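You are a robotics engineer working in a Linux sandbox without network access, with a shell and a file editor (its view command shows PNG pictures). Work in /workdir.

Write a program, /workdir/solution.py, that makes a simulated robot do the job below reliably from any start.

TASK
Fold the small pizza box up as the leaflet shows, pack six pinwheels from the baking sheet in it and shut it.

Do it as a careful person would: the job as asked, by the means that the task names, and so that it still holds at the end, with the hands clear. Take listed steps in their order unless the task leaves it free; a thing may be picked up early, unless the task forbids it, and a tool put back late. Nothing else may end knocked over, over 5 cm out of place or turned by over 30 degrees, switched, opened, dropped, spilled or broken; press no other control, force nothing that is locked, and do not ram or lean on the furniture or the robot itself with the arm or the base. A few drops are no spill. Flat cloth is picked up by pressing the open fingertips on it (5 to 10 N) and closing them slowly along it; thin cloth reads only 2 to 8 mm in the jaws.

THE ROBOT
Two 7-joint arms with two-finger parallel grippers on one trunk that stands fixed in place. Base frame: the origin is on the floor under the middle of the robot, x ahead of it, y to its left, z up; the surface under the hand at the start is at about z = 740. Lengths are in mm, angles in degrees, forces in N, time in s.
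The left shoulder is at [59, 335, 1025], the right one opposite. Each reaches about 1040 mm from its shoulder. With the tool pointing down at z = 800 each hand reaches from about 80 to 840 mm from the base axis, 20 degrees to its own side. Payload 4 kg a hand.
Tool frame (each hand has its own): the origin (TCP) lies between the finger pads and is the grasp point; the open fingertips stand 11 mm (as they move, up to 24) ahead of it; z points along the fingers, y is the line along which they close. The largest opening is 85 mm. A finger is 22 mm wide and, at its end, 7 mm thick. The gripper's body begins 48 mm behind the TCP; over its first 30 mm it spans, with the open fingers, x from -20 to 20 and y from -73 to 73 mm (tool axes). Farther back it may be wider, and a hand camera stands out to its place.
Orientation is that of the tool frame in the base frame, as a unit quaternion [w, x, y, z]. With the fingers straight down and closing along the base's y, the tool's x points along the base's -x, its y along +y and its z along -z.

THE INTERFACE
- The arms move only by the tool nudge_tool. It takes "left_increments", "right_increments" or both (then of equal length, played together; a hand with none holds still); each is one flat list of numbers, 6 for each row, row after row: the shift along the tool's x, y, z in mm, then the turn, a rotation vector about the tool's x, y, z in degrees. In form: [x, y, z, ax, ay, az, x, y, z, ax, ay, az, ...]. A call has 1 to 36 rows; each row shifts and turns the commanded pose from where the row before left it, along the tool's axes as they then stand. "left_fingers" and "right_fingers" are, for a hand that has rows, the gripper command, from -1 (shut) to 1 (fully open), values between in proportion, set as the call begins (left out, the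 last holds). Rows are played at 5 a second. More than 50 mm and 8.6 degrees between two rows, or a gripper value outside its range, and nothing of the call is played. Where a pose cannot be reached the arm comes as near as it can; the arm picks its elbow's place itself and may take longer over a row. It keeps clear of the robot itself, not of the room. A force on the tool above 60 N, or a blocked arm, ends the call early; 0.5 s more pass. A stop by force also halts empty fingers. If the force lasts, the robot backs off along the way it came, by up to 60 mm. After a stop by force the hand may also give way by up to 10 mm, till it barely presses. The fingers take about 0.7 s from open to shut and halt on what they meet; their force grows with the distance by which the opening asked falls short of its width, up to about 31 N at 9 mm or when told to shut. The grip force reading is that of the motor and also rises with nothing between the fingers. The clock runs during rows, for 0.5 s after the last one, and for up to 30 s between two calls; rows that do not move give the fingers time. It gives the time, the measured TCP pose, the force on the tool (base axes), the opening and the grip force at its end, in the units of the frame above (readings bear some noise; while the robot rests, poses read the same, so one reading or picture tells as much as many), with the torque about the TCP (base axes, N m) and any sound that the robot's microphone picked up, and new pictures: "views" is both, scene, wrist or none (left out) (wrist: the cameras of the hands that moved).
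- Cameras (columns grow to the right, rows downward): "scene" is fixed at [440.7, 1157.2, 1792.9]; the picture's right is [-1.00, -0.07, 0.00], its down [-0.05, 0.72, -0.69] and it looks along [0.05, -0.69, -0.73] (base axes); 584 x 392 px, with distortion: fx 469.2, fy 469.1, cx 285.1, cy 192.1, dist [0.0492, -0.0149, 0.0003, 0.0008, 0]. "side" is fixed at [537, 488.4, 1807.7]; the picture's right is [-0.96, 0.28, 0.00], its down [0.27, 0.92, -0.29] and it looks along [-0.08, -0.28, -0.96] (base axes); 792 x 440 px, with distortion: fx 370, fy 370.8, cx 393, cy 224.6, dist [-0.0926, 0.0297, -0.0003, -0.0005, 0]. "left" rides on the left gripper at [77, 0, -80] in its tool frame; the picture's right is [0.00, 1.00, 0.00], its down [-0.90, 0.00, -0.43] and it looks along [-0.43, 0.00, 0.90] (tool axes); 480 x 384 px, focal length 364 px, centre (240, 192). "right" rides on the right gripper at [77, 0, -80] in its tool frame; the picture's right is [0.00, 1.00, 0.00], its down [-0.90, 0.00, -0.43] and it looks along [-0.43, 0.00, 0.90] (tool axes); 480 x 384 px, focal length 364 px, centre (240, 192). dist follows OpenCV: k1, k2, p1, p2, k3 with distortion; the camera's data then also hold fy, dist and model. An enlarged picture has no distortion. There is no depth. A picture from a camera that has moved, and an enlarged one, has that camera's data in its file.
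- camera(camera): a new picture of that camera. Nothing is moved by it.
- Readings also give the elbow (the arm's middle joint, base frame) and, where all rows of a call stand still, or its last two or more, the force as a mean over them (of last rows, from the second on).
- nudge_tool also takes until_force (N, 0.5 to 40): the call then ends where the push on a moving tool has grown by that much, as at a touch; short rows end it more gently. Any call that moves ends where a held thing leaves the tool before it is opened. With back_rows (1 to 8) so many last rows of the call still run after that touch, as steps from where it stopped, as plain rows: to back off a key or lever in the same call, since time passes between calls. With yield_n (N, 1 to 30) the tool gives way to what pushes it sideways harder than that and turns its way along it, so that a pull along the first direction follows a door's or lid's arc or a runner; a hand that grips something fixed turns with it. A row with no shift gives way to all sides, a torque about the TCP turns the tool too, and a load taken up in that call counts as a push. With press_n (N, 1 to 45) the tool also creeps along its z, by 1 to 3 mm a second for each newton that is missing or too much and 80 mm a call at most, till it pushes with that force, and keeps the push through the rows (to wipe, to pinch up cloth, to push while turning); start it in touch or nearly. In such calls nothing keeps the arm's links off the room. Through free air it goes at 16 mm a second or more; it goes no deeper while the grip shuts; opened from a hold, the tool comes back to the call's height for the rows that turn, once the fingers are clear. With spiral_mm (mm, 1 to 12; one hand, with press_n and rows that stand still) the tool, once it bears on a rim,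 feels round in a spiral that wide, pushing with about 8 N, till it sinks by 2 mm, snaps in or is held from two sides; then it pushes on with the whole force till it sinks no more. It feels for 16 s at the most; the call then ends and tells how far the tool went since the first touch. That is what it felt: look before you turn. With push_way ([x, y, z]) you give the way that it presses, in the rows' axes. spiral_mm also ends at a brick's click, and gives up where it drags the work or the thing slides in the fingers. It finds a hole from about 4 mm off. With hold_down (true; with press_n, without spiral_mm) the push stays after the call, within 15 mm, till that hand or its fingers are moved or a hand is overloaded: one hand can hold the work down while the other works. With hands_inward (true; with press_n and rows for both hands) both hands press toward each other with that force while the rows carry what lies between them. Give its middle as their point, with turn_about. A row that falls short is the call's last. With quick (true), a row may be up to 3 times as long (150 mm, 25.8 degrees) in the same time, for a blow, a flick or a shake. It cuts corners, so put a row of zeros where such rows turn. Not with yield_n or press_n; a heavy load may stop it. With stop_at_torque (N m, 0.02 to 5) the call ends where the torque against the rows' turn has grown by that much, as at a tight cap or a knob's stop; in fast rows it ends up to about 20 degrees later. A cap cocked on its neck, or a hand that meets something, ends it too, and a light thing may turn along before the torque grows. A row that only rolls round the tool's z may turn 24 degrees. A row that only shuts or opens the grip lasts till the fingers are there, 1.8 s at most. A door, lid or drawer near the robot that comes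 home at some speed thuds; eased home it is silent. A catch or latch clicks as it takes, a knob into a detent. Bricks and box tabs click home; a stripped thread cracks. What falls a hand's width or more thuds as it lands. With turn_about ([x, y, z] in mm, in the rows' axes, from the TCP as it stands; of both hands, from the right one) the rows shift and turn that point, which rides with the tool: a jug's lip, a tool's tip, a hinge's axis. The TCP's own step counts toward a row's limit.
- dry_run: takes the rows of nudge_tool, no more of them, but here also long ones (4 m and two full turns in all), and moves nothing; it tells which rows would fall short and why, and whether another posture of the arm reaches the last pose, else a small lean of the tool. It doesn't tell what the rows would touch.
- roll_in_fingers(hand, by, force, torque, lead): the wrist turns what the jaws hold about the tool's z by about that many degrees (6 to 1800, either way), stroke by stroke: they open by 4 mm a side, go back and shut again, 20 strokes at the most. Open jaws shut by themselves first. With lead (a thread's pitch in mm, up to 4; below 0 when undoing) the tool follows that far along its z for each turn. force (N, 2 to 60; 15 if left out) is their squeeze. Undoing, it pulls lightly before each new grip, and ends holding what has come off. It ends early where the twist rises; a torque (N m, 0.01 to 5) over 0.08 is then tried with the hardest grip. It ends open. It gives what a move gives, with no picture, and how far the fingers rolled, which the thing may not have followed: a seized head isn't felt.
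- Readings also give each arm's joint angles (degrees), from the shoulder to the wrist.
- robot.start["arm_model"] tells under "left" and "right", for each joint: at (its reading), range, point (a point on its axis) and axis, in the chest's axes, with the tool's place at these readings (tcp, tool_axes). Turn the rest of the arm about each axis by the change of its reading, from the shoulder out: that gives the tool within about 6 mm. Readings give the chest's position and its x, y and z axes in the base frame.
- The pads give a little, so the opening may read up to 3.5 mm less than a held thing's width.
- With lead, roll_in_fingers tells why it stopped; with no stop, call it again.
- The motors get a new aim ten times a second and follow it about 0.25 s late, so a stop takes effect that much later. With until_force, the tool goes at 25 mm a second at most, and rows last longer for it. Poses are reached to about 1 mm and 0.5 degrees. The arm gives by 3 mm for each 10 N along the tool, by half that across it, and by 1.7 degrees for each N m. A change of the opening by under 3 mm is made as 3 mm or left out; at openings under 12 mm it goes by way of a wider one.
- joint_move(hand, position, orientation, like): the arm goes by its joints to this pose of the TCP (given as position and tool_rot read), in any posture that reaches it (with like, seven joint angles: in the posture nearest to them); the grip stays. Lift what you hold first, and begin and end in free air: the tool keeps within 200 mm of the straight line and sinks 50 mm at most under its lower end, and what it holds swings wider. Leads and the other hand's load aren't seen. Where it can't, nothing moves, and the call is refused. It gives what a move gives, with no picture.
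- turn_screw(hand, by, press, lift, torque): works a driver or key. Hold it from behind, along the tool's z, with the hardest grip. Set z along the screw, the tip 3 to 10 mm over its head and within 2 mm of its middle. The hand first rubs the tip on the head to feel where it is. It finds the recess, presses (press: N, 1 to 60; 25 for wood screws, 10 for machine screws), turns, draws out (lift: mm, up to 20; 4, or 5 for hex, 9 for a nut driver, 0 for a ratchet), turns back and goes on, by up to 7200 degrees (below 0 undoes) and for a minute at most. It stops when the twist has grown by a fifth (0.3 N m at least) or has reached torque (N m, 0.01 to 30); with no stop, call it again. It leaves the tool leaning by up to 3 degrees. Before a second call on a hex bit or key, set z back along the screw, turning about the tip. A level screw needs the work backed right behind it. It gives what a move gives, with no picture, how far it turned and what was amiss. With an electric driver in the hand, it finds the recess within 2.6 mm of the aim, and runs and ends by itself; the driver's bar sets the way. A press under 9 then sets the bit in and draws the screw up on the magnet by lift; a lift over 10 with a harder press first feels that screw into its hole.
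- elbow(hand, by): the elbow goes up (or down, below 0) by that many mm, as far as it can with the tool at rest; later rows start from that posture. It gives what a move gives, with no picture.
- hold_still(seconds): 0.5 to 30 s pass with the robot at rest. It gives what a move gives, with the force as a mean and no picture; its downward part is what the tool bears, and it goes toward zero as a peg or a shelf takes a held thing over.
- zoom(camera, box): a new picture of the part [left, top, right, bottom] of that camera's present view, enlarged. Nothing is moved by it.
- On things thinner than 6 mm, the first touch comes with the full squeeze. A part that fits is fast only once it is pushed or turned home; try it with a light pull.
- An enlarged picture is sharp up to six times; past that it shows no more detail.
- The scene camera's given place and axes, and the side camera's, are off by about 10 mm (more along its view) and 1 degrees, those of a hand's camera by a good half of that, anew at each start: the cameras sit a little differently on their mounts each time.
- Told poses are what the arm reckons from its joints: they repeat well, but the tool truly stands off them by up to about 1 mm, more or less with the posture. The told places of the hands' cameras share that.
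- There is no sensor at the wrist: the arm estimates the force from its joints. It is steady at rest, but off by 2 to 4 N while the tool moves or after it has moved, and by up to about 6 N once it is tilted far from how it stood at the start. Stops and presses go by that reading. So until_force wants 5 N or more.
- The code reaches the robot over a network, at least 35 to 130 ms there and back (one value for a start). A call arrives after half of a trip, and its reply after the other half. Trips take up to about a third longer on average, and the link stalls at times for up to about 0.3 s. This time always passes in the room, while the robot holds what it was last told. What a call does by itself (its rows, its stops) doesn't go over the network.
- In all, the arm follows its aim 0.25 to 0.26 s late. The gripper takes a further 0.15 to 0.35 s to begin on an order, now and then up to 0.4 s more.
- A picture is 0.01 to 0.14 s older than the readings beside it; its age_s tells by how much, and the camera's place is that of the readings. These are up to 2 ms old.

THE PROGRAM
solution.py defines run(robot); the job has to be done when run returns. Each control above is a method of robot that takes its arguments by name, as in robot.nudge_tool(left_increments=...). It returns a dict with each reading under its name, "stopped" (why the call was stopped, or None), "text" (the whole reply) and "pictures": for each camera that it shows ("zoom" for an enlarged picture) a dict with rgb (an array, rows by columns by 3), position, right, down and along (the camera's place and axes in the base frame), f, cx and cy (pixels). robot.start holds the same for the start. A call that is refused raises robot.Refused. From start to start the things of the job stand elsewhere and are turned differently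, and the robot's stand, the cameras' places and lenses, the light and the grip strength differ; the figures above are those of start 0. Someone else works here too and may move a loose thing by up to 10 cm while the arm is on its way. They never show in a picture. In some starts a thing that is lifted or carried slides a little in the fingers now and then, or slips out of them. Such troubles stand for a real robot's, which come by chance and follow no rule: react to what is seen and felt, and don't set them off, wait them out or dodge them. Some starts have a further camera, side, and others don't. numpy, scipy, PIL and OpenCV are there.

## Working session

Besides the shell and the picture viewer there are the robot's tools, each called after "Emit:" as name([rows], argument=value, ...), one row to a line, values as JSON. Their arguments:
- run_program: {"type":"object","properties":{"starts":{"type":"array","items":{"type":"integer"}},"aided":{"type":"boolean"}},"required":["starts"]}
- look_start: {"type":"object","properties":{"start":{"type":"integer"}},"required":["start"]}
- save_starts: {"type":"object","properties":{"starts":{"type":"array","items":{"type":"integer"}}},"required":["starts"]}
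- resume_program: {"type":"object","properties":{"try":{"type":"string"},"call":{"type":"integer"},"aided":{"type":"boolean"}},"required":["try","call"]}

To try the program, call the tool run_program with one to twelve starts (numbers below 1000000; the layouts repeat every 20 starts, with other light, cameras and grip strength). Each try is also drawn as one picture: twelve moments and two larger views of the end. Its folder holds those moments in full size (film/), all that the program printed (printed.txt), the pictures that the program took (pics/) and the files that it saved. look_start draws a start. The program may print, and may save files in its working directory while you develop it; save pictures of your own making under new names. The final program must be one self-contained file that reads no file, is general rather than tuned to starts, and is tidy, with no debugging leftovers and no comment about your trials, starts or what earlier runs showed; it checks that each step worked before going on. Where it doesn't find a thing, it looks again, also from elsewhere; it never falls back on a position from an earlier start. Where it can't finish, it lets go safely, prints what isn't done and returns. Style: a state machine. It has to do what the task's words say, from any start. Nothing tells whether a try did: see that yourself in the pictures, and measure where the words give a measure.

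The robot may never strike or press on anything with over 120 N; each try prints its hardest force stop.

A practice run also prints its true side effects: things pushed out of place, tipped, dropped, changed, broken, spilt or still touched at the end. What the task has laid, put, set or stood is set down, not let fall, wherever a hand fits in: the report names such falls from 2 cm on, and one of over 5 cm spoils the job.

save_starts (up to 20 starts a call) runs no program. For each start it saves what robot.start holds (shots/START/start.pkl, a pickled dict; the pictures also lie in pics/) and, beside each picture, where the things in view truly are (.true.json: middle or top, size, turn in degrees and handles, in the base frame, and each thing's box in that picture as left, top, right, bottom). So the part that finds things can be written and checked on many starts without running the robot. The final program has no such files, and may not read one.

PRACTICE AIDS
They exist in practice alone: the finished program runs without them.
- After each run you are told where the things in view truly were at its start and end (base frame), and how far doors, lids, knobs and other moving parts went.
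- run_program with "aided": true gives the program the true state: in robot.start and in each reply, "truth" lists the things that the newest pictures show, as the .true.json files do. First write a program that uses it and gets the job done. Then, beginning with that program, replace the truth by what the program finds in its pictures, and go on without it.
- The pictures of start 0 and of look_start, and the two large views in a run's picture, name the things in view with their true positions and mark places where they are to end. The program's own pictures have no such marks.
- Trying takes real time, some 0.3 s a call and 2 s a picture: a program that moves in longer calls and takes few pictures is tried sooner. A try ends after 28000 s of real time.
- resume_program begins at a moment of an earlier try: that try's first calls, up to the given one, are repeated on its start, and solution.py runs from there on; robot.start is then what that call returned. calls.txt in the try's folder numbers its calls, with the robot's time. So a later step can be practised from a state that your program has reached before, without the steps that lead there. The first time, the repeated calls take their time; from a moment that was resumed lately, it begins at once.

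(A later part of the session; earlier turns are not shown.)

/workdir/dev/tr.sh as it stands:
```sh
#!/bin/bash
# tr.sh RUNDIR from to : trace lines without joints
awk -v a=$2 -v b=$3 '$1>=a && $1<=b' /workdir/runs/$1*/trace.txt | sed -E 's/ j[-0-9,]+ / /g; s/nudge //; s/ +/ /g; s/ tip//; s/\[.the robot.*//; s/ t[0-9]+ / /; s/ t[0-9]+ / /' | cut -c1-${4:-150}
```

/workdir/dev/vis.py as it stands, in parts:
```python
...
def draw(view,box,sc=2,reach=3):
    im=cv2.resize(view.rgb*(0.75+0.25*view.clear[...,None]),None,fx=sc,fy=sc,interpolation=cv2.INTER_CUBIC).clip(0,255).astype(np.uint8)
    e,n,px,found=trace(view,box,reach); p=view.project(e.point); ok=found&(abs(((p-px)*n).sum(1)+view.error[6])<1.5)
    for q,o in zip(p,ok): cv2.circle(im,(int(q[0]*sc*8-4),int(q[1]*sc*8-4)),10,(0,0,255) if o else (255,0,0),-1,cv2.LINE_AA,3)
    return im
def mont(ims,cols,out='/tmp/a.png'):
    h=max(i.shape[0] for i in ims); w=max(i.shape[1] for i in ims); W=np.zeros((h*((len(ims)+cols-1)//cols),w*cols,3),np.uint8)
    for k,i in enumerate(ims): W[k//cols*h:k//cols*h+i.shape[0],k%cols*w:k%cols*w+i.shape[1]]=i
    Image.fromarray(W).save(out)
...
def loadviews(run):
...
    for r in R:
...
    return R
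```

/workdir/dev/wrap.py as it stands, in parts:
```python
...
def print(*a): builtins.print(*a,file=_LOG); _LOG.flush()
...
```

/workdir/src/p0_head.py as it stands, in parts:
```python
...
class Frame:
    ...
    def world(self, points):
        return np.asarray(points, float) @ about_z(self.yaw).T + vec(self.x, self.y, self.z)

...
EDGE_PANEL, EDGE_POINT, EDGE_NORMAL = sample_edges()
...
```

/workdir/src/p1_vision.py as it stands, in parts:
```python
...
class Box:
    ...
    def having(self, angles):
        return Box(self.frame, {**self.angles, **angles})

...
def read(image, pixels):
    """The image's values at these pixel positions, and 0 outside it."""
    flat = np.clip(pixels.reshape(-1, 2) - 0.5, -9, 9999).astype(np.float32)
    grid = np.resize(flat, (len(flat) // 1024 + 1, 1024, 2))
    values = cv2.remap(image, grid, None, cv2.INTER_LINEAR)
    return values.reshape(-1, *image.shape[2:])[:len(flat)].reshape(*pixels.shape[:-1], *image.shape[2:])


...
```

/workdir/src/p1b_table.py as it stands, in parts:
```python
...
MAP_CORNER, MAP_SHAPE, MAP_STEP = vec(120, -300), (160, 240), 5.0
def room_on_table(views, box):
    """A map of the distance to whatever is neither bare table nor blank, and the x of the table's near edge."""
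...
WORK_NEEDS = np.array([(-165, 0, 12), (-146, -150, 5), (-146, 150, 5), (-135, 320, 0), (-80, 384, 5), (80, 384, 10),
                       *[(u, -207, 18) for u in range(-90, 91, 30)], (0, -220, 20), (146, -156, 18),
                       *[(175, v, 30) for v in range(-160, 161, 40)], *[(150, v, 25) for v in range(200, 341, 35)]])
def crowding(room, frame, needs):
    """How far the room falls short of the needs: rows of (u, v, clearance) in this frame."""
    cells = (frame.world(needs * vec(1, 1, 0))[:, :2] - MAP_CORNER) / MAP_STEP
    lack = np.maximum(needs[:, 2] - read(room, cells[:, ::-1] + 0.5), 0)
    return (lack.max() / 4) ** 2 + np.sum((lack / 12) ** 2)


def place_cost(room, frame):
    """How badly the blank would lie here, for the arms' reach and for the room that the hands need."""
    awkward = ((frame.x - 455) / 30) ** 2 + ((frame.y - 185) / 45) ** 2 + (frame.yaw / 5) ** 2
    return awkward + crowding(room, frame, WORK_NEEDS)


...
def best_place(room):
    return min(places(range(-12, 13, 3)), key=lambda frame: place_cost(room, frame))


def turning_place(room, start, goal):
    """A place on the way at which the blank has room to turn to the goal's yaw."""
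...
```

```bash
cd /workdir; cat runs/069_start3/log.txt | cut -c1-140; tail -32 runs/069_start1/log.txt | cut -c1-140; for s in 4 5 8 9; do echo "# $s"; grep -E "^[a-z_ ]*: |Trace|Error|Not done|thud|stop " runs/069_start$s/log.txt | cut -c1-150; grep -o -E " (pw[0-9]+/[-0-9]+|H|-h|f[0-9.]+)" runs/069_start$s/log.txt | tr -d '\n'; echo; done
```

```text
== find_blank call 0 t0 real0
 cal left [-5.06 -1.25  3.13  1.08  0.77  0.07 -0.22] 399.6 271.4 15.7 d(-0 -2 -0)
== place_blank call 17 t23 real22
 v5 c20 l 1.00 0.30 399.8 271.4 15.7 d(-0 -2 -0)
 v6 c29 l 1.00 0.27 495.3 239.8 10.0 d(0 -2 0)
 v7 c38 l 1.00 0.33 439.6 249.0 9.5 d(1 -2 0)
 v8 c47 l 1.00 0.31 434.4 250.6 9.4 d(0 -2 0)
 v9 c56 l 1.00 0.32 437.1 248.7 9.5 d(0 -2 -1)
 v10 c65 l 1.00 0.32 435.4 250.3 9.5 d(0 -3 0)
 v11 c74 l 1.00 0.32 434.2 249.2 9.4 d(0 -3 0)
 v12 c83 l 1.00 0.32 436.3 250.7 9.4 d(0 -2 0)
place_blank: the blank does not go where it is pushed
 v13 c96 l 1.00 0.30 435.9 249.8 9.4 d(-0 -2 0)
== place_blank call 96 t133 real162
 v14 c99 l 1.00 0.31 435.8 250.1 9.4 d(-0 -2 0)
 v15 c108 l 1.00 0.31 434.5 249.2 9.4 d(1 -3 0)
 v16 c117 l 1.00 0.32 437.1 251.9 9.4 d(0 -2 0)
 v17 c126 l 1.00 0.32 435.8 249.0 9.3 d(1 -2 0)
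 v18 c135 l 1.00 0.31 434.5 251.2 9.3 d(1 -3 0)
 v19 c144 l 1.00 0.31 435.8 248.5 9.4 d(-0 -3 0)
 v20 c153 l 1.00 0.31 435.4 251.6 9.4 d(0 -2 0)
 v21 c162 l 1.00 0.33 435.6 249.1 9.4 d(-0 -3 0)
place_blank: the blank does not go where it is pushed
Not done: place blank and the steps after it.
end call 176 t235 real278
== find_blank call 0 t0 real0
 cal left [ 0.48 -3.82 -5.3  -0.49  0.64  0.05 -0.27] 392.8 223.5 -10.2 d(-0 -1 -0)
== place_blank call 17 t22 real21
 v5 c20 l 1.00 0.29 392.8 223.6 -10.2 d(-0 -1 -0)
 v6 c29 l 1.00 0.29 421.4 219.3 -9.9 d(-1 -2 0)
 v7 c38 l 1.00 0.28 411.8 216.4 -3.6 d(-0 -2 0)
 v8 c47 l 1.00 0.29 405.0 220.1 -3.7 d(-1 -1 0)
== calibrate_right call 47 t69 real77
 cal right [ 1.74  3.55 -4.88  0.01 -0.7   0.43 -0.07] 405.8 220.4 -4.0 d(-0 -1 -0)
== fold_sides call 57 t84 real89
 v12 c65 l 0.99 0.43 405.6 221.1 -3.7 d(-0 -2 0) FS=-1/0
 v13 c77 l 0.96 0.44 404.1 223.2 -3.4 d(0 -2 -0) FS=10/13
 v14 c87 l 0.99 0.47 404.7 224.5 -3.5 d(-0 -1 -0) FS=84/83
 v15 c97 r 1.00 0.54 404.9 221.3 -3.7 d(-0 -2 0) NS=-0/0
 v16 c109 r 1.00 0.52 409.8 221.0 -3.3 d(-0 -1 -0) NS=8/10
 v17 c119 r 0.96 0.54 410.0 220.9 -3.3 d(-0 -1 -0) NS=84/84
== fold_front_ears call 119 t220 real300
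 v18 c122 r 0.95 0.60 410.2 220.9 -3.3 d(0 -1 -0) NFE=0/?
 v19 c134 r 0.95 0.54 410.2 220.9 -3.4 d(0 -1 -0) NFE=82/80
 v20 c137 r 0.94 0.55 410.2 220.9 -3.4 d(0 -1 -0) FFE=-0/-1
 v21 c149 r 0.93 0.55 410.2 221.0 -3.4 d(0 -1 -0) FFE=80/78
== lift_front_wall call 149 t283 real406
 v22 c152 r 0.91 0.64 409.8 221.0 -3.4 d(-0 -1 -0) FW=1/-0 WT=0/?
 v23 c164 r 0.92 0.67 409.4 221.5 -3.4 d(-1 -1 -0) FW=2/-0 WT=7/?
 v24 c174 r 0.91 0.77 409.4 221.7 -3.4 d(-1 -1 -0) FW=3/1 WT=55/?
 v25 c185 r 0.89 1.02 406.3 221.7 -3.5 d(-4 -1 -1) FW=10/-0 WT=45/? FS=79/84
== roll_front_wall call 185 t354 real527
== lock_front_wall call 200 t385 real570
== roll_front_wall call 205 t393 real582
== lock_front_wall call 220 t422 real622
Not done: roll front wall and the steps after it.
end call 229 t438 real640
# 4
roll_front_wall: the right hand did not get where it was sent
letting go: the right hand did not get where it was sent
  stop 222 stopped in row 8 (right hand): the held thing left the tool; the commanded pose is now the measured one
  stop 302 stopped in row 14 (left hand): the held thing left the tool; the commanded pose is now the measured one
  stop 569 stopped in row 2 (right hand): the held thing left the tool; the commanded pose is now the measured one
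 pw0/0 pw6/3 pw2/3 H H pw1/0 pw5/3 pw2/4 H H pw2/1 pw4/4 pw2/4 H H pw3/1 pw3/3 pw2/5 H H pw4/1 pw2/3 pw1/2 H H pw5/1 pw1/3 pw1/3 H H
# 5
  stop 276 stopped in row 7 (left hand): the held thing left the tool; the commanded pose is now the measured one
  stop 293 stopped in row 13 (left hand): the held thing left the tool; the commanded pose is now the measured one
 pw1/3 pw5/3 pw2/2 pw0/0 pw6/1 pw1/2 H H pw1/3 pw5/1 pw2/2 H H pw2/3 pw4/2 pw3/3 H H pw3/3 pw3/1 pw1/1 H H pw4/3 pw2/1 pw2/2 H H pw5/3 pw1/1 pw1/1 H H
# 8
  stop 344 stopped in row 14 (left hand): the held thing left the tool; the commanded pose is now the measured one
 pw1/15 pw6/2 pw2/2 H H pw1/1 pw5/2 pw2/3 H H pw2/2 pw4/2 pw2/2 H H pw3/2 pw3/2 pw1/2 H H pw4/2 pw2/2 pw1/3 H H pw5/2 pw1/1 pw1/2 H H
# 9
  stop 212 stopped in row 4 (right hand): the held thing left the tool; the commanded pose is now the measured one
  stop 292 stopped in row 7 (left hand): the held thing left the tool; the commanded pose is now the measured one
  stop 309 stopped in row 8 (left hand): the held thing left the tool; the commanded pose is now the measured one
 pw3/1 pw3/1 pw1/1  stop 438 stopped in row 3 (right hand): the held thing left the tool; the commanded pose is now the measured one
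  stop 540 stopped in row 3 (right hand): the held thing left the tool; the commanded pose is now the measured one
 pw0/0 pw6/2 pw1/0 H H pw1/1 pw5/1 pw1/1 H H pw2/1 pw4/1 pw1/1 H H pw3/1 pw3/1 pw1/1 f2.9 f4.1 H H pw4/1 pw2/1 pw1/1 H H pw5/1 pw1/1 pw1/1 H H
```

View /workdir/runs/069_start3/film.png

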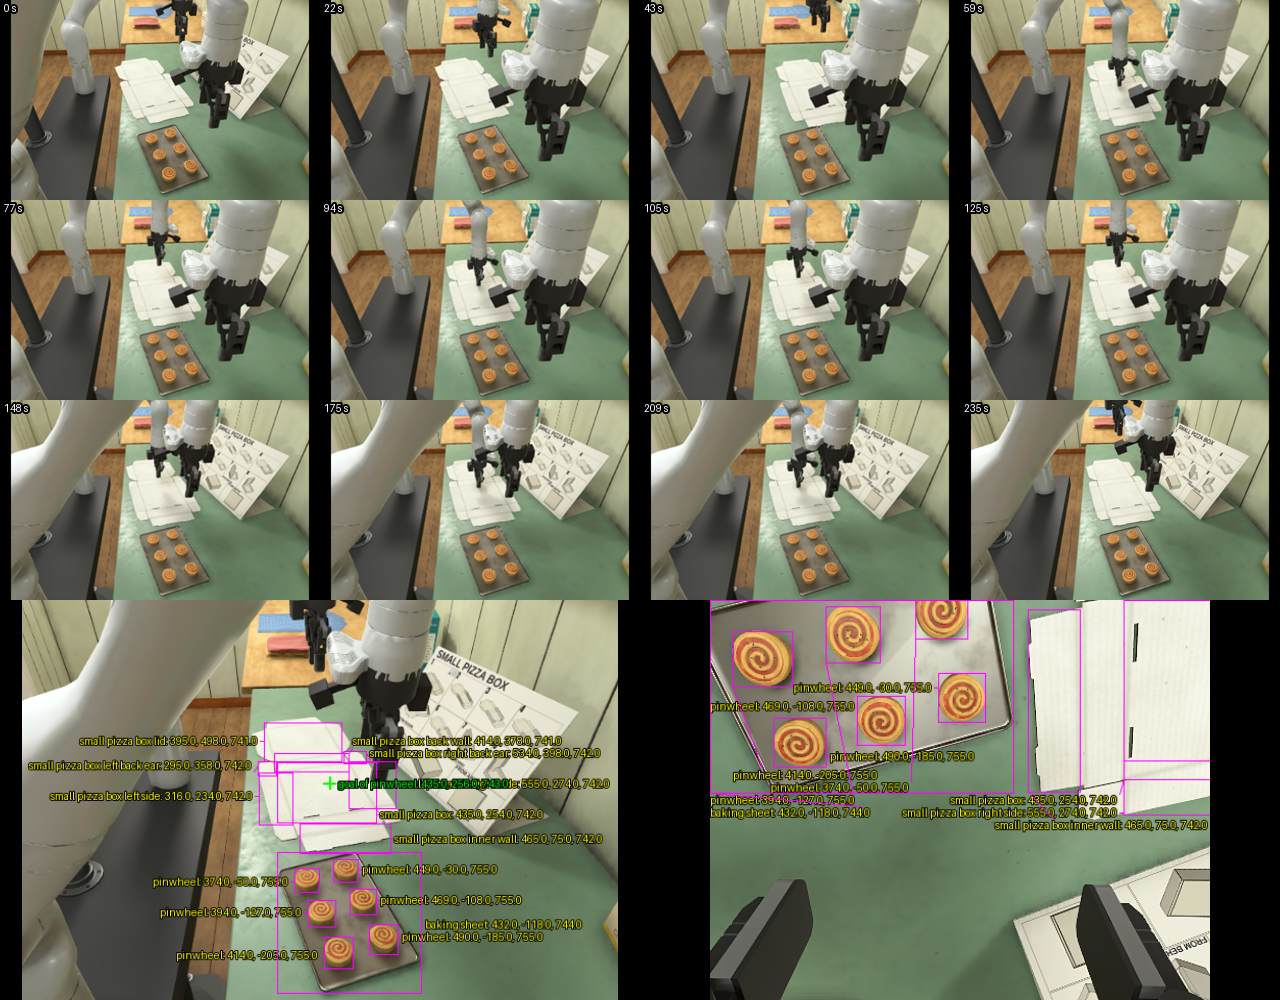

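```bash
cd /workdir && cat dev/vis.py | head -40; for d in runs/068_* runs/069_start[4589]; do sed -n '/== lift_front/,/== roll_front/p' $d/log.txt | tail -2 | head -1; done; dev/tr.sh 069_start1 175 186 170
```

```text
import json,glob,sys,time
from PIL import Image
for _p in ('p0_head','p1_vision'): exec(open(f'/workdir/src/{_p}.py').read())
def loadpic(f):
    c=json.load(open(f[:-4]+'.json')); c['rgb']=np.array(Image.open(f).convert('RGB')); return c
def draw(view,box,sc=2,reach=3):
    im=cv2.resize(view.rgb*(0.75+0.25*view.clear[...,None]),None,fx=sc,fy=sc,interpolation=cv2.INTER_CUBIC).clip(0,255).astype(np.uint8)
    e,n,px,found=trace(view,box,reach); p=view.project(e.point); ok=found&(abs(((p-px)*n).sum(1)+view.error[6])<1.5)
    for q,o in zip(p,ok): cv2.circle(im,(int(q[0]*sc*8-4),int(q[1]*sc*8-4)),10,(0,0,255) if o else (255,0,0),-1,cv2.LINE_AA,3)
    return im
def mont(ims,cols,out='/tmp/a.png'):
    h=max(i.shape[0] for i in ims); w=max(i.shape[1] for i in ims); W=np.zeros((h*((len(ims)+cols-1)//cols),w*cols,3),np.uint8)
    for k,i in enumerate(ims): W[k//cols*h:k//cols*h+i.shape[0],k%cols*w:k%cols*w+i.shape[1]]=i
    Image.fromarray(W).save(out)
import pickle
def loadviews(run):
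    r,_,st=str(run).partition(':'); d=glob.glob(f'/workdir/runs/{int(r):03d}_'+('start'+st if st else '*'))[0]; R=pickle.load(open(d+'/views.pkl','rb'))
    for r in R:
        s=dict(r['shot']); s['rgb']=cv2.imdecode(s['rgb'],1); r['view']=View(s,r['error'].copy(),r['balls'],r.get('tint')); r['B']=Box(Frame(**r['box'][0]),r['box'][1])
    return R
 v27 c207 r 0.93 0.71 462.6 233.9 1.6 d(-0 -0 -0) FW=20/19 WT=55/?
 v26 c195 r 0.95 0.67 459.2 203.4 -3.3 d(-1 0 -0) FW=20/19 WT=55/?
 v27 c204 r 0.84 0.85 558.7 165.7 6.7 d(-1 2 -0) FW=17/17 WT=70/?
 v23 c168 r 0.92 0.72 439.7 184.8 2.2 d(1 1 0) FW=17/16 WT=57/?
 v25 c189 r 0.93 0.73 444.8 163.9 2.6 d(-0 -3 -0) FW=17/16 WT=55/?
 v25 c186 r 0.93 0.70 448.1 201.6 2.3 d(-1 1 0) FW=17/17 WT=57/?
 v30 c238 r 0.93 0.70 424.6 212.6 -1.2 d(-0 -1 -0) FW=20/18 WT=56/? NS=89/83
 v26 c201 r 0.94 0.72 439.5 202.3 -1.6 d(-3 -1 0) FW=18/16 WT=55/?
175 r 11.3 -147.9 103.5 F 0 1 2 g76.4 f0 e1 box 410,223,741 y-3 FS=84 WT=57 FFE=78 NFE=80 
176 r 11.9 -148.5 -0.2 F -0 0 1 g76.4 f0 e1 box 410,223,741 y-3 WT=57 FS=84 FFE=78 NFE=80 
177 r 11.0 -147.9 -6.1 F 1 0 2 g76.4 f0 e8 box 410,223,741 y-3 WT=57 FS=84 FFE=78 NFE=80 
178 r 12.0 -115.8 -1.9 F -0 -5 12 g78.3 f5 e6 box 410,223,741 y-3 WT=81 IW=3 FFE=78 FS=84 NFE=80 
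179 r 11.9 -113.9 -1.6 F 0 -4 13 g78.0 f4 e6 box 410,223,741 y-3 IW=4 WT=83 FFE=78 FS=84 NFE=80 
180 r 12.4 -111.2 -7.6 F -1 -8 10 g78.3 f7 e5 box 410,223,741 y-3 IW=5 WT=89 FFE=78 FS=84 NFE=80 
181 r 11.5 -120.7 -1.1 F -1 -0 1 g76.4 f0 e9 box 410,223,741 y-3 FW=2 WT=75 IW=4 FFE=78 FS=84 NFE=80 
182 r 10.8 -121.2 129.0 F 0 -0 1 g76.4 f0 e1 box 410,223,741 y-3 FS=84 NS=84 FFE=78 NFE=80 WT=57 
183 r -0.1 -151.1 230.1 F 1 -0 -1 g85.3 f0 e1 box 410,223,741 y-3 FS=84 NS=84 FFE=78 NFE=80 
184 r -0.4 -149.8 230.7 F 1 -1 -1 g85.3 f0 e1 box 410,223,741 y-3 FS=84 NS=84 FFE=78 NFE=80 
185 camer box 410,223,741 y-3 FS=84 NS=84 FFE=78 NFE=80 
186 r -0.7 -123.2 107.2 F -1 1 1 g76.4 f0 e1 box 410,223,741 y-3 FS=84 NFE=80 WT=57 FFE=78 
```

```bash
cd /workdir && dev/tr.sh 069_start1 172 174 170; dev/tr.sh 069_start5 173 183 170; python3 - <<'E'
exec(open('dev/vis.py').read())
R=loadviews('69:1')
R5=loadviews('69:5')
v=R[25]['view']; b=R[24]['B']
mont([draw(R[24]['view'],R[25]['B'].having({'front wall':0}),1),cv2.resize(v.rgb.clip(0,255).astype(np.uint8),None,fx=1,fy=1),R5[25]['view'].rgb.clip(0,255).astype(np.uint8)],3)
E
```

```text
172 r 1.2 -151.1 230.4 F -0 -0 1 g85.3 f0 e2 box 410,223,741 y-3 FS=84 NS=84 FFE=78 NFE=80 
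173 r 0.2 -150.6 230.2 F -0 -0 2 g85.3 f0 e1 box 410,223,741 y-3 FS=84 NS=84 FFE=78 NFE=80 
174 camer box 410,223,741 y-3 FS=84 NS=84 FFE=78 NFE=80 
173 r 0.2 -149.6 229.9 F 1 0 -2 g85.2 f0 e1 box 449,200,741 y2 FS=84 NS=84 FFE=80 NBE=-4 NFE=80 
174 camer box 449,200,741 y2 FS=84 NS=84 FFE=80 NBE=-4 NFE=80 
175 r 11.9 -147.9 103.4 F -1 2 -1 g76.5 f0 e0 box 449,200,741 y2 FS=84 IW=5 WT=57 FFE=80 NFE=80 
176 r 11.2 -147.8 1.0 F 1 1 0 g76.5 f0 e1 box 449,200,741 y2 IW=5 WT=57 FS=84 FFE=80 NFE=80 
177 r 11.3 -147.6 -6.0 F -0 1 0 g76.5 f0 e8 box 449,200,741 y2 WT=57 IW=5 FS=84 FFE=80 NFE=80 
178 r 12.3 -115.8 -1.3 F -1 -4 12 g78.0 f5 e6 box 449,200,741 y2 IW=7 WT=80 FFE=80 FS=84 NFE=80 
179 r 12.2 -113.4 -1.2 F -3 -6 14 g78.0 f6 e7 box 449,200,741 y2 IW=8 WT=82 FFE=80 FS=84 NFE=80 
180 r 13.2 -112.0 -7.8 F -2 -11 8 g79.2 f10 e5 box 449,200,741 y2 IW=8 WT=87 FFE=80 FS=84 NFE=80 
181 r 13.3 -98.9 25.0 F -1 -11 2 g78.4 f8 e18 box 449,201,741 y2 IW=5 FW=41 WT=64 FFE=80 FS=84 NFE=80 
182 r 12.1 -118.4 25.1 F -2 3 -2 g76.5 f0 e24 box 449,201,741 y2 IW=5 FW=17 WT=57 FFE=80 FS=84 NFE=80 
183 r 11.9 -118.0 130.5 F -1 0 -1 g76.5 f0 e1 box 449,201,741 y2 FS=84 IW=5 NS=84 WT=57 FFE=80 FW=17 
```

View /tmp/a.png

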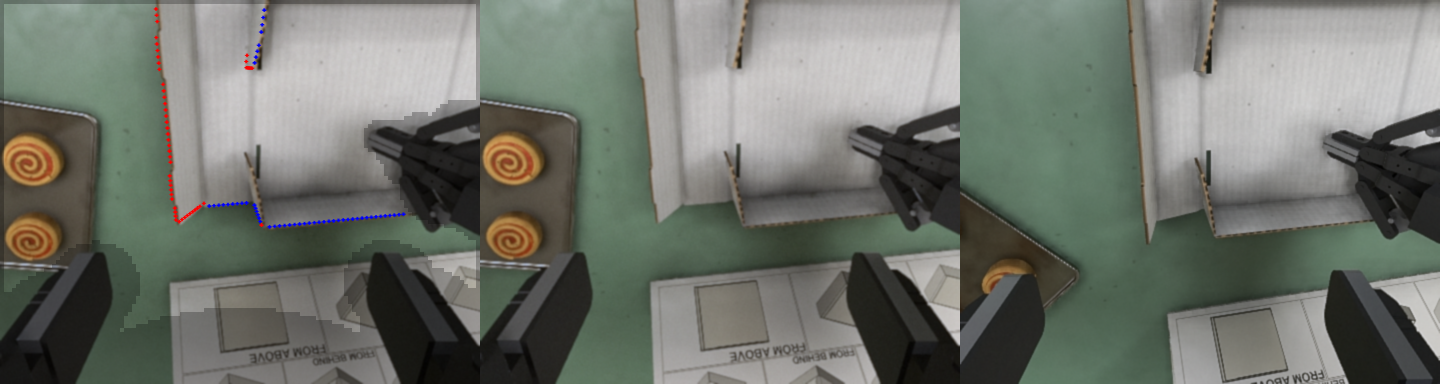

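```bash
cd /workdir && sed -n '/== roll_front/,/== fold_back_ears/p' runs/069_start4/log.txt | cut -c1-150; dev/tr.sh 069_start4 189 222 150; grep -E "^(19[0-9]|20[0-3]) " runs/069_start4/trace.txt | grep -o -E " j[-0-9,]+" | tr '\n' ' '
```

```text
== roll_front_wall call 189 t391 real581
roll_front_wall: the right hand did not get where it was sent
letting go: the right hand did not get where it was sent
 v26 c206 l 0.62 0.57 445.3 173.6 2.6 d(0 -0 -0)
== roll_front_wall call 206 t426 real630
  stop 222 stopped in row 8 (right hand): the held thing left the tool; the commanded pose is now the measured one
== lock_front_wall call 228 t470 real693
  heard 236 click, click
== fold_back_ears call 237 t485 real716
189 camer box 445,167,741 y3 FS=83 NS=84 FFE=78 FW=16 NFE=79 
190 r -0.6 -123.3 106.8 F -4 -2 -1 g76.4 f0 e1 box 445,167,741 y3 FS=83 IW=3 WT=55 FW=16 NFE=79 FFE=78 
191 r 0.2 -122.6 17.2 F -2 0 1 g76.4 f0 e0 box 445,167,741 y3 IW=2 WT=56 FW=10 FS=83 NFE=79 FFE=78 
192 r 0.5 -70.9 57.9 F -1 -5 0 g78.4 f2 e2 box 445,168,741 y3 IW=3 WT=57 FW=84 FS=80 FFE=92 NFE=91 
193 r 0.0 -80.3 70.0 F -2 -2 0 g78.0 f1 e1 box 445,168,741 y3 IW=3 WT=56 FW=79 FS=80 FFE=87 NFE=87 
194 r 0.5 -85.8 66.9 F -3 -3 1 g67.9 f0 e1 box 445,168,741 y3 IW=3 WT=56 FW=78 FS=80 FFE=87 NFE=87 
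195 r 0.4 -89.7 63.1 F -4 -4 0 g57.7 f1 e1 box 445,168,741 y3 WT=56 IW=3 FW=78 FS=80 FFE=87 NFE=87 
196 r 0.4 -93.6 59.7 F -3 -4 1 g47.6 f0 e1 box 445,168,741 y3 WT=56 IW=3 FW=78 FS=80 FFE=87 NFE=87 
197 r 0.4 -96.6 55.5 F -3 -5 0 g37.8 f0 e1 box 445,168,741 y3 WT=56 IW=3 FW=78 FS=80 FFE=87 NFE=87 
198 r 2.3 -78.3 39.6 F -2 3 21 g41.7 f8 e17 box 445,167,741 y3 WT=90 IW=14 FW=91 FS=92 FFE=103 NFE=103 
199 l 27.3 25.4 49.5 F 1 1 1 g0.0 f24 e19 box 445,167,741 y3 WT=90 IW=15 FW=91 FFE=103 NFE=103 FS=92 
200 l 27.2 25.6 281.2 F 1 1 1 g0.0 f24 e1 box 445,167,741 y3 WT=90 IW=16 FW=91 FFE=102 NFE=102 FS=92 NS=92 
201 r 1.6 -78.8 43.2 F -1 -2 0 g62.4 f0 e4 box 445,173,742 y3 IW=8 WT=88 FW=86 FFE=89 NFE=89 FS=89 NS=89 
202 r 4.2 -81.5 260.6 F -0 -1 -2 g62.4 f0 e20 box 445,174,742 y3 IW=4 WT=55 FFE=82 FW=51 NFE=82 FS=84 NS=84 
203 r -18.4 -329.3 260.3 F -2 -1 -2 g62.4 f0 e2 box 445,174,742 y3 IW=4 FS=84 FFE=82 WT=55 NS=84 FW=51 
204 l 10.8 59.6 301.0 F 1 0 -1 g85.0 f0 e1 box 445,174,742 y3 IW=4 FS=84 NS=84 WT=55 
205 l 11.4 59.9 300.2 F 2 0 0 g85.0 f0 e1 box 445,174,742 y3 IW=4 FS=84 NS=84 WT=55 
206 camer box 445,174,742 y3 IW=4 FS=84 NS=84 WT=55 
207 r -18.4 -329.9 260.3 F -1 -1 -1 g62.4 f0 e2 box 445,174,742 y3 IW=4 FS=84 WT=55 NS=84 
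208 l 30.9 19.8 132.9 F 1 -1 2 g0.0 f24 e1 box 445,174,742 y3 FS=84 IW=4 FFE=82 NS=84 WT=55 FW=51 
209 l 30.6 19.1 13.9 F 0 0 2 g0.0 f24 e1 box 445,174,742 y3 FS=84 NS=84 FFE=82 FW=51 IW=4 
210 l 30.7 19.3 8.7 F 3 0 3 g0.0 f25 e18 box 445,174,741 y3 FS=84 NS=84 FFE=82 FW=51 IW=4 
211 l 30.5 19.1 8.0 F -4 5 41 g0.0 f22 e1 box 445,174,741 y3 FS=84 NS=84 FFE=82 FW=51 IW=4 
212 r -0.8 -123.2 108.8 F -2 -1 -2 g76.4 f0 e2 box 445,174,741 y3 IW=4 FS=84 WT=55 FW=51 NFE=82 FFE=82 
213 r -0.7 -122.9 18.4 F -2 -0 -2 g76.4 f0 e1 box 445,174,741 y2 WT=55 FW=51 IW=4 FS=84 NFE=82 FFE=82 
214 r -0.1 -70.7 59.4 F 1 -6 0 g76.8 f1 e3 box 446,174,741 y2 IW=4 WT=52 FW=86 FS=80 FFE=92 NFE=92 
215 r -1.0 -80.8 70.6 F -1 -4 -4 g76.8 f2 e2 box 446,174,741 y2 IW=4 WT=51 FW=84 FS=80 FFE=89 NFE=89 
216 r -0.4 -86.0 67.7 F -3 -5 -3 g66.3 f1 e2 box 446,174,741 y2 IW=4 WT=51 FW=84 FS=80 FFE=88 NFE=88 
217 r -0.3 -89.9 64.0 F -3 -4 -5 g56.9 f1 e1 box 446,174,741 y2 WT=51 IW=4 FW=84 FS=80 FFE=88 NFE=88 
218 r -0.3 -93.8 59.8 F -3 -4 -5 g46.0 f2 e1 box 446,174,741 y2 WT=51 IW=4 FW=84 FS=80 FFE=88 NFE=89 
219 r -0.5 -96.9 55.8 F -3 -2 -5 g36.3 f1 e1 box 446,174,741 y2 WT=51 IW=4 FW=84 FS=80 FFE=88 NFE=88 
220 r 0.7 -85.3 31.5 F -1 -3 9 g38.2 f4 e8 box 446,174,741 y2 WT=99 IW=23 FW=91 FS=91 NFE=93 FFE=93 
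221 r 0.6 -88.8 32.0 F -3 -8 10 g29.2 f5 e9 box 446,174,741 y2 WT=99 IW=30 FW=91 FS=91 FFE=93 NFE=93 
222 r 0.4 -91.9 28.2 F 1 0 -1 g28.9 f4 e9 box 446,174,741 y2 WT=98 IW=45 FW=90 FS=91 NFE=91 FFE=91 ['stopped in row 8 (right hand): the held thing lef
 j6,52,-60,89,44,58,108  j9,59,-54,93,52,48,102  j-12,68,-64,107,58,16,110  j-26,92,-74,110,63,12,126  j-27,93,-74,110,64,13,128  j-28,94,-74,110,64,13,128  j-29,94,-74,110,64,14,129  j-29,95,-74,110,64,14,130  j21,60,-52,78,49,64,102  j-8,43,-6,104,-35,50,-63  j-6,23,-2,87,-29,82,-82  j21,60,-52,78,49,64,103  j24,47,-57,56,38,92,114  j-33,34,-79,94,27,73,134 
```

```bash
cd /workdir && for r in 069_start5 069_start8 069_start9 068_start0 068_start2 068_start6 068_start15; do c=$(grep -o "== roll_front_wall call [0-9]*" runs/$r/log.txt | head -1 | awk '{print $4}'); echo "# $r"; dev/tr.sh $r $((c+3)) $((c+11)) 200 | sed -n '1p;6,9p' | sed -E 's/box [-0-9,]+ y[-0-9]+//; s/ (NS|NFE|FS|NBE|FBE)=[-0-9]+//g' | cut -c1-100; done
```

```text
# 069_start5
189 r 0.3 -70.9 56.9 F 1 -5 1 g76.8 f3 e1  IW=5 WT=54 FW=86 FFE=92 
194 r -0.3 -97.2 52.0 F 1 -1 -0 g36.4 f2 e3  WT=53 IW=5 FW=85 FFE=90 
195 r -0.2 -86.2 31.0 F -1 -3 13 g39.2 f7 e7  WT=99 IW=28 FW=91 FFE=93 
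196 r -0.2 -89.8 31.5 F -3 -10 15 g30.0 f9 e8  WT=99 IW=41 FW=91 FFE=93 
197 r 0.5 -93.9 25.7 F -2 0 9 g27.6 f4 e6  WT=98 IW=53 FW=91 FFE=92 
# 069_start8
241 r 0.3 -71.4 56.1 F -2 -6 1 g76.8 f3 e2  WT=56 FW=83 FFE=88 
246 r 0.6 -97.3 53.2 F -1 -4 -1 g36.3 f1 e2  WT=54 FW=82 FFE=88 
247 r 0.3 -84.8 28.8 F -1 -2 10 g38.0 f4 e5  WT=99 IW=31 FW=91 FFE=93 
248 r 0.7 -88.4 28.2 F -5 -6 9 g27.6 f6 e5  WT=98 IW=39 FW=91 FFE=92 
249 r 0.5 -93.5 24.1 F -1 1 5 g26.9 f3 e5  WT=99 IW=55 FW=90 FFE=91 
# 069_start9
204 r 0.3 -71.3 55.9 F -1 -5 2 g77.7 f3 e2  WT=58 FW=82 FFE=88 
209 r -0.1 -96.8 52.8 F -1 -3 -0 g36.3 f2 e2  WT=56 FW=82 FFE=89 
210 r -0.3 -83.6 33.9 F -2 -5 15 g39.6 f8 e10  WT=85 IW=36 FW=91 FFE=98 
211 r -0.2 -87.7 29.6 F -2 -7 10 g28.1 f5 e6  WT=98 IW=38 FW=91 FFE=92 
212 r -0.7 -90.4 26.6 F 0 2 0 g28.1 f2 e8  WT=97 IW=47 FW=89 FFE=90 ['stopped in row 4 (right hand):
# 068_start0
210 r 0.2 -71.1 59.3 F -3 -5 2 g76.8 f2 e3  IW=2 WT=48 FW=84 FFE=89 
215 r 0.7 -97.1 53.9 F -4 -2 1 g36.0 f1 e1  WT=48 IW=2 FW=84 FFE=88 
216 r 0.2 -84.8 30.6 F -3 -2 10 g38.9 f5 e7  WT=99 IW=27 FW=91 FFE=94 
217 r 0.7 -87.7 29.3 F -3 -5 9 g29.5 f4 e6  WT=98 IW=35 FW=91 FFE=93 
218 r 0.7 -89.8 27.3 F 1 1 -0 g28.8 f4 e9  WT=98 IW=43 FW=90 FFE=91 ['stopped in row 5 (right hand):
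# 068_start2
207 r 0.1 -70.5 57.4 F -0 -5 4 g79.2 f2 e1  IW=3 WT=53 FW=89 FFE=98 
212 r -0.1 -96.5 54.7 F 0 -3 2 g38.2 f0 e0  WT=53 IW=3 FW=85 FFE=92 
213 r 0.3 -86.5 34.0 F -4 -5 19 g40.7 f12 e10  WT=93 IW=24 FW=91 FFE=96 
214 r 2.0 -90.0 27.7 F 0 -6 10 g28.8 f5 e6  WT=98 IW=39 FW=91 FFE=92 
215 r 1.3 -94.7 23.9 F 1 1 9 g28.8 f4 e4  WT=99 IW=53 FW=90 FFE=91 
# 068_start6
171 r -0.3 -70.4 57.1 F -1 -5 3 g77.7 f3 e1  WT=55 FW=90 FFE=97 
176 r -0.2 -96.6 52.2 F 0 -4 -4 g37.2 f2 e3  WT=54 FW=86 FFE=91 
177 r -0.8 -85.4 30.5 F -2 -5 13 g39.9 f8 e7  WT=99 IW=27 FW=91 FFE=94 
178 r -0.7 -89.1 30.6 F -5 -10 15 g30.3 f9 e7  WT=99 IW=40 FW=91 FFE=93 
179 r 0.3 -93.8 25.0 F -0 -2 10 g27.9 f3 e6  WT=99 IW=53 FW=91 FFE=92 
# 068_start15
198 r 0.2 -70.6 57.4 F -0 -6 2 g76.7 f2 e1  WT=53 FW=85 FFE=92 
203 r 0.4 -96.6 54.0 F 1 -4 -0 g36.7 f2 e1  WT=52 FW=85 FFE=91 
204 r 0.0 -85.1 29.7 F -0 -3 10 g38.9 f6 e6  WT=99 IW=30 FW=91 FFE=93 
205 r 0.5 -88.4 28.5 F -1 -7 9 g28.4 f6 e5  WT=98 IW=38 FW=91 FFE=93 
206 r 0.2 -93.5 24.1 F 1 1 6 g27.7 f4 e5  WT=99 IW=55 FW=90 FFE=92 
```

```bash
cd /workdir && cat > dev/plan.py <<'E'
import sys
exec(open('/workdir/dev/vis.py').read()); exec(open('/workdir/src/p1b_table.py').read())
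ims=[]
for run in sys.argv[1:]:
    R=loadviews(run); k=[i for i,r in enumerate(R) if r['n']>=17][0]
    for i in range(k,len(R)):
        if np.any(R[i]['error']): break
    err=R[i]['error']; box=R[i]['B']; V_=[r['view'] for r in R[:i]][-5:]
    for v in V_: v.error=err
    room,edge=room_on_table(V_,box); goal=best_place(room); now=box.frame
    tp=turning_place(room,now,goal)
    f=lambda F:'(%.0f %.0f %.0f)'%(F.x,F.y,F.yaw)
    print(run,f(now),'%.1f'%place_cost(room,now),'turn at',f(tp),'goal',f(goal),'%.1f crowd %.1f'%(place_cost(room,goal),crowding(room,goal,WORK_NEEDS)))
    im=np.dstack([np.clip(128+3*room,0,255)]*3).astype(np.uint8); im[room<0]=(90,0,0); im=cv2.resize(im,None,fx=2,fy=2,interpolation=cv2.INTER_NEAREST)
    for F,c in((now,(0,0,255)),(tp,(0,160,0)),(goal,(255,120,0))):
        for p in (F.world(EDGE_POINT)[:,:2]-MAP_CORNER)/MAP_STEP*2: im[int(np.clip(p[0],0,319)),int(np.clip(p[1],0,479))]=c
    ims.append(im[::-1,::-1].copy())
mont(ims,min(3,len(ims)))
E
python3 dev/plan.py 69:3 69:1 68:2 68:0 68:15 69:8; dev/tr.sh 069_start3 21 38 120 | cut -c1-100
```

```text
69:3 (400 271 16) 243.1 turn at (510 230 16) goal (435 250 12) 14.9 crowd 6.7
69:1 (393 224 -10) 55.2 turn at (420 220 -10) goal (405 220 -3) 9.7 crowd 5.9
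68:2 (546 214 30) 1086.4 turn at (600 160 30) goal (550 160 6) 35.5 crowd 23.8
68:0 (427 258 9) 155.3 turn at (470 230 9) goal (455 230 0) 5.4 crowd 4.4
68:15 (396 305 -29) 244.3 turn at (425 160 -29) goal (455 200 0) 0.1 crowd 0.0
69:8 (401 193 -13) 165.8 turn at (420 170 -13) goal (420 210 0) 1.9 crowd 0.3
21 l -0.2 70.3 62.9 F -0 2 0 g0.0 f35 e0 box 400,273,741 y16 
22 l 0.0 70.3 13.2 F -1 1 1 g0.0 f36 e0 box 400,273,741 y16 
23 l 0.6 70.2 2.8 F -1 1 1 g0.0 f33 e12 box 400,273,741 y16 
24 l 107.2 -6.7 2.7 F -5 4 11 g0.0 f34 e2 box 495,242,741 y10 
25 l 107.9 -8.9 58.6 F -1 2 0 g0.0 f35 e4 box 495,242,742 y10 
26 l 107.9 -8.5 130.4 F -1 2 -0 g0.0 f35 e1 box 495,242,742 y10 
27 l 10.3 61.4 300.1 F -1 -1 -0 g85.2 f0 e2 box 495,242,742 y10 
28 l 10.4 61.2 299.7 F -1 -1 -0 g85.2 f0 e1 box 495,242,742 y10 
29 camer box 495,242,742 y10 
30 l 0.9 69.8 61.6 F -2 2 0 g0.0 f35 e2 box 495,242,742 y10 
31 l 0.5 70.1 12.8 F -0 1 2 g0.0 f35 e1 box 495,242,742 y10 
32 l 0.5 70.3 2.9 F -3 -0 1 g0.0 f34 e12 box 495,242,741 y10 
33 l -61.3 92.1 2.4 F 4 1 12 g0.0 f34 e6 box 441,251,741 y9 
34 l -66.5 94.1 56.8 F -2 2 -0 g0.0 f36 e6 box 439,251,742 y9 
35 l -66.6 94.2 130.4 F -2 1 -1 g0.0 f36 e0 box 439,251,742 y9 
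36 l 9.8 59.8 300.0 F -2 1 -0 g85.2 f0 e0 box 439,251,742 y9 
37 l 9.6 59.6 299.5 F -2 1 0 g85.2 f0 e1 box 439,251,742 y9 
38 camer box 439,251,742 y9 
```

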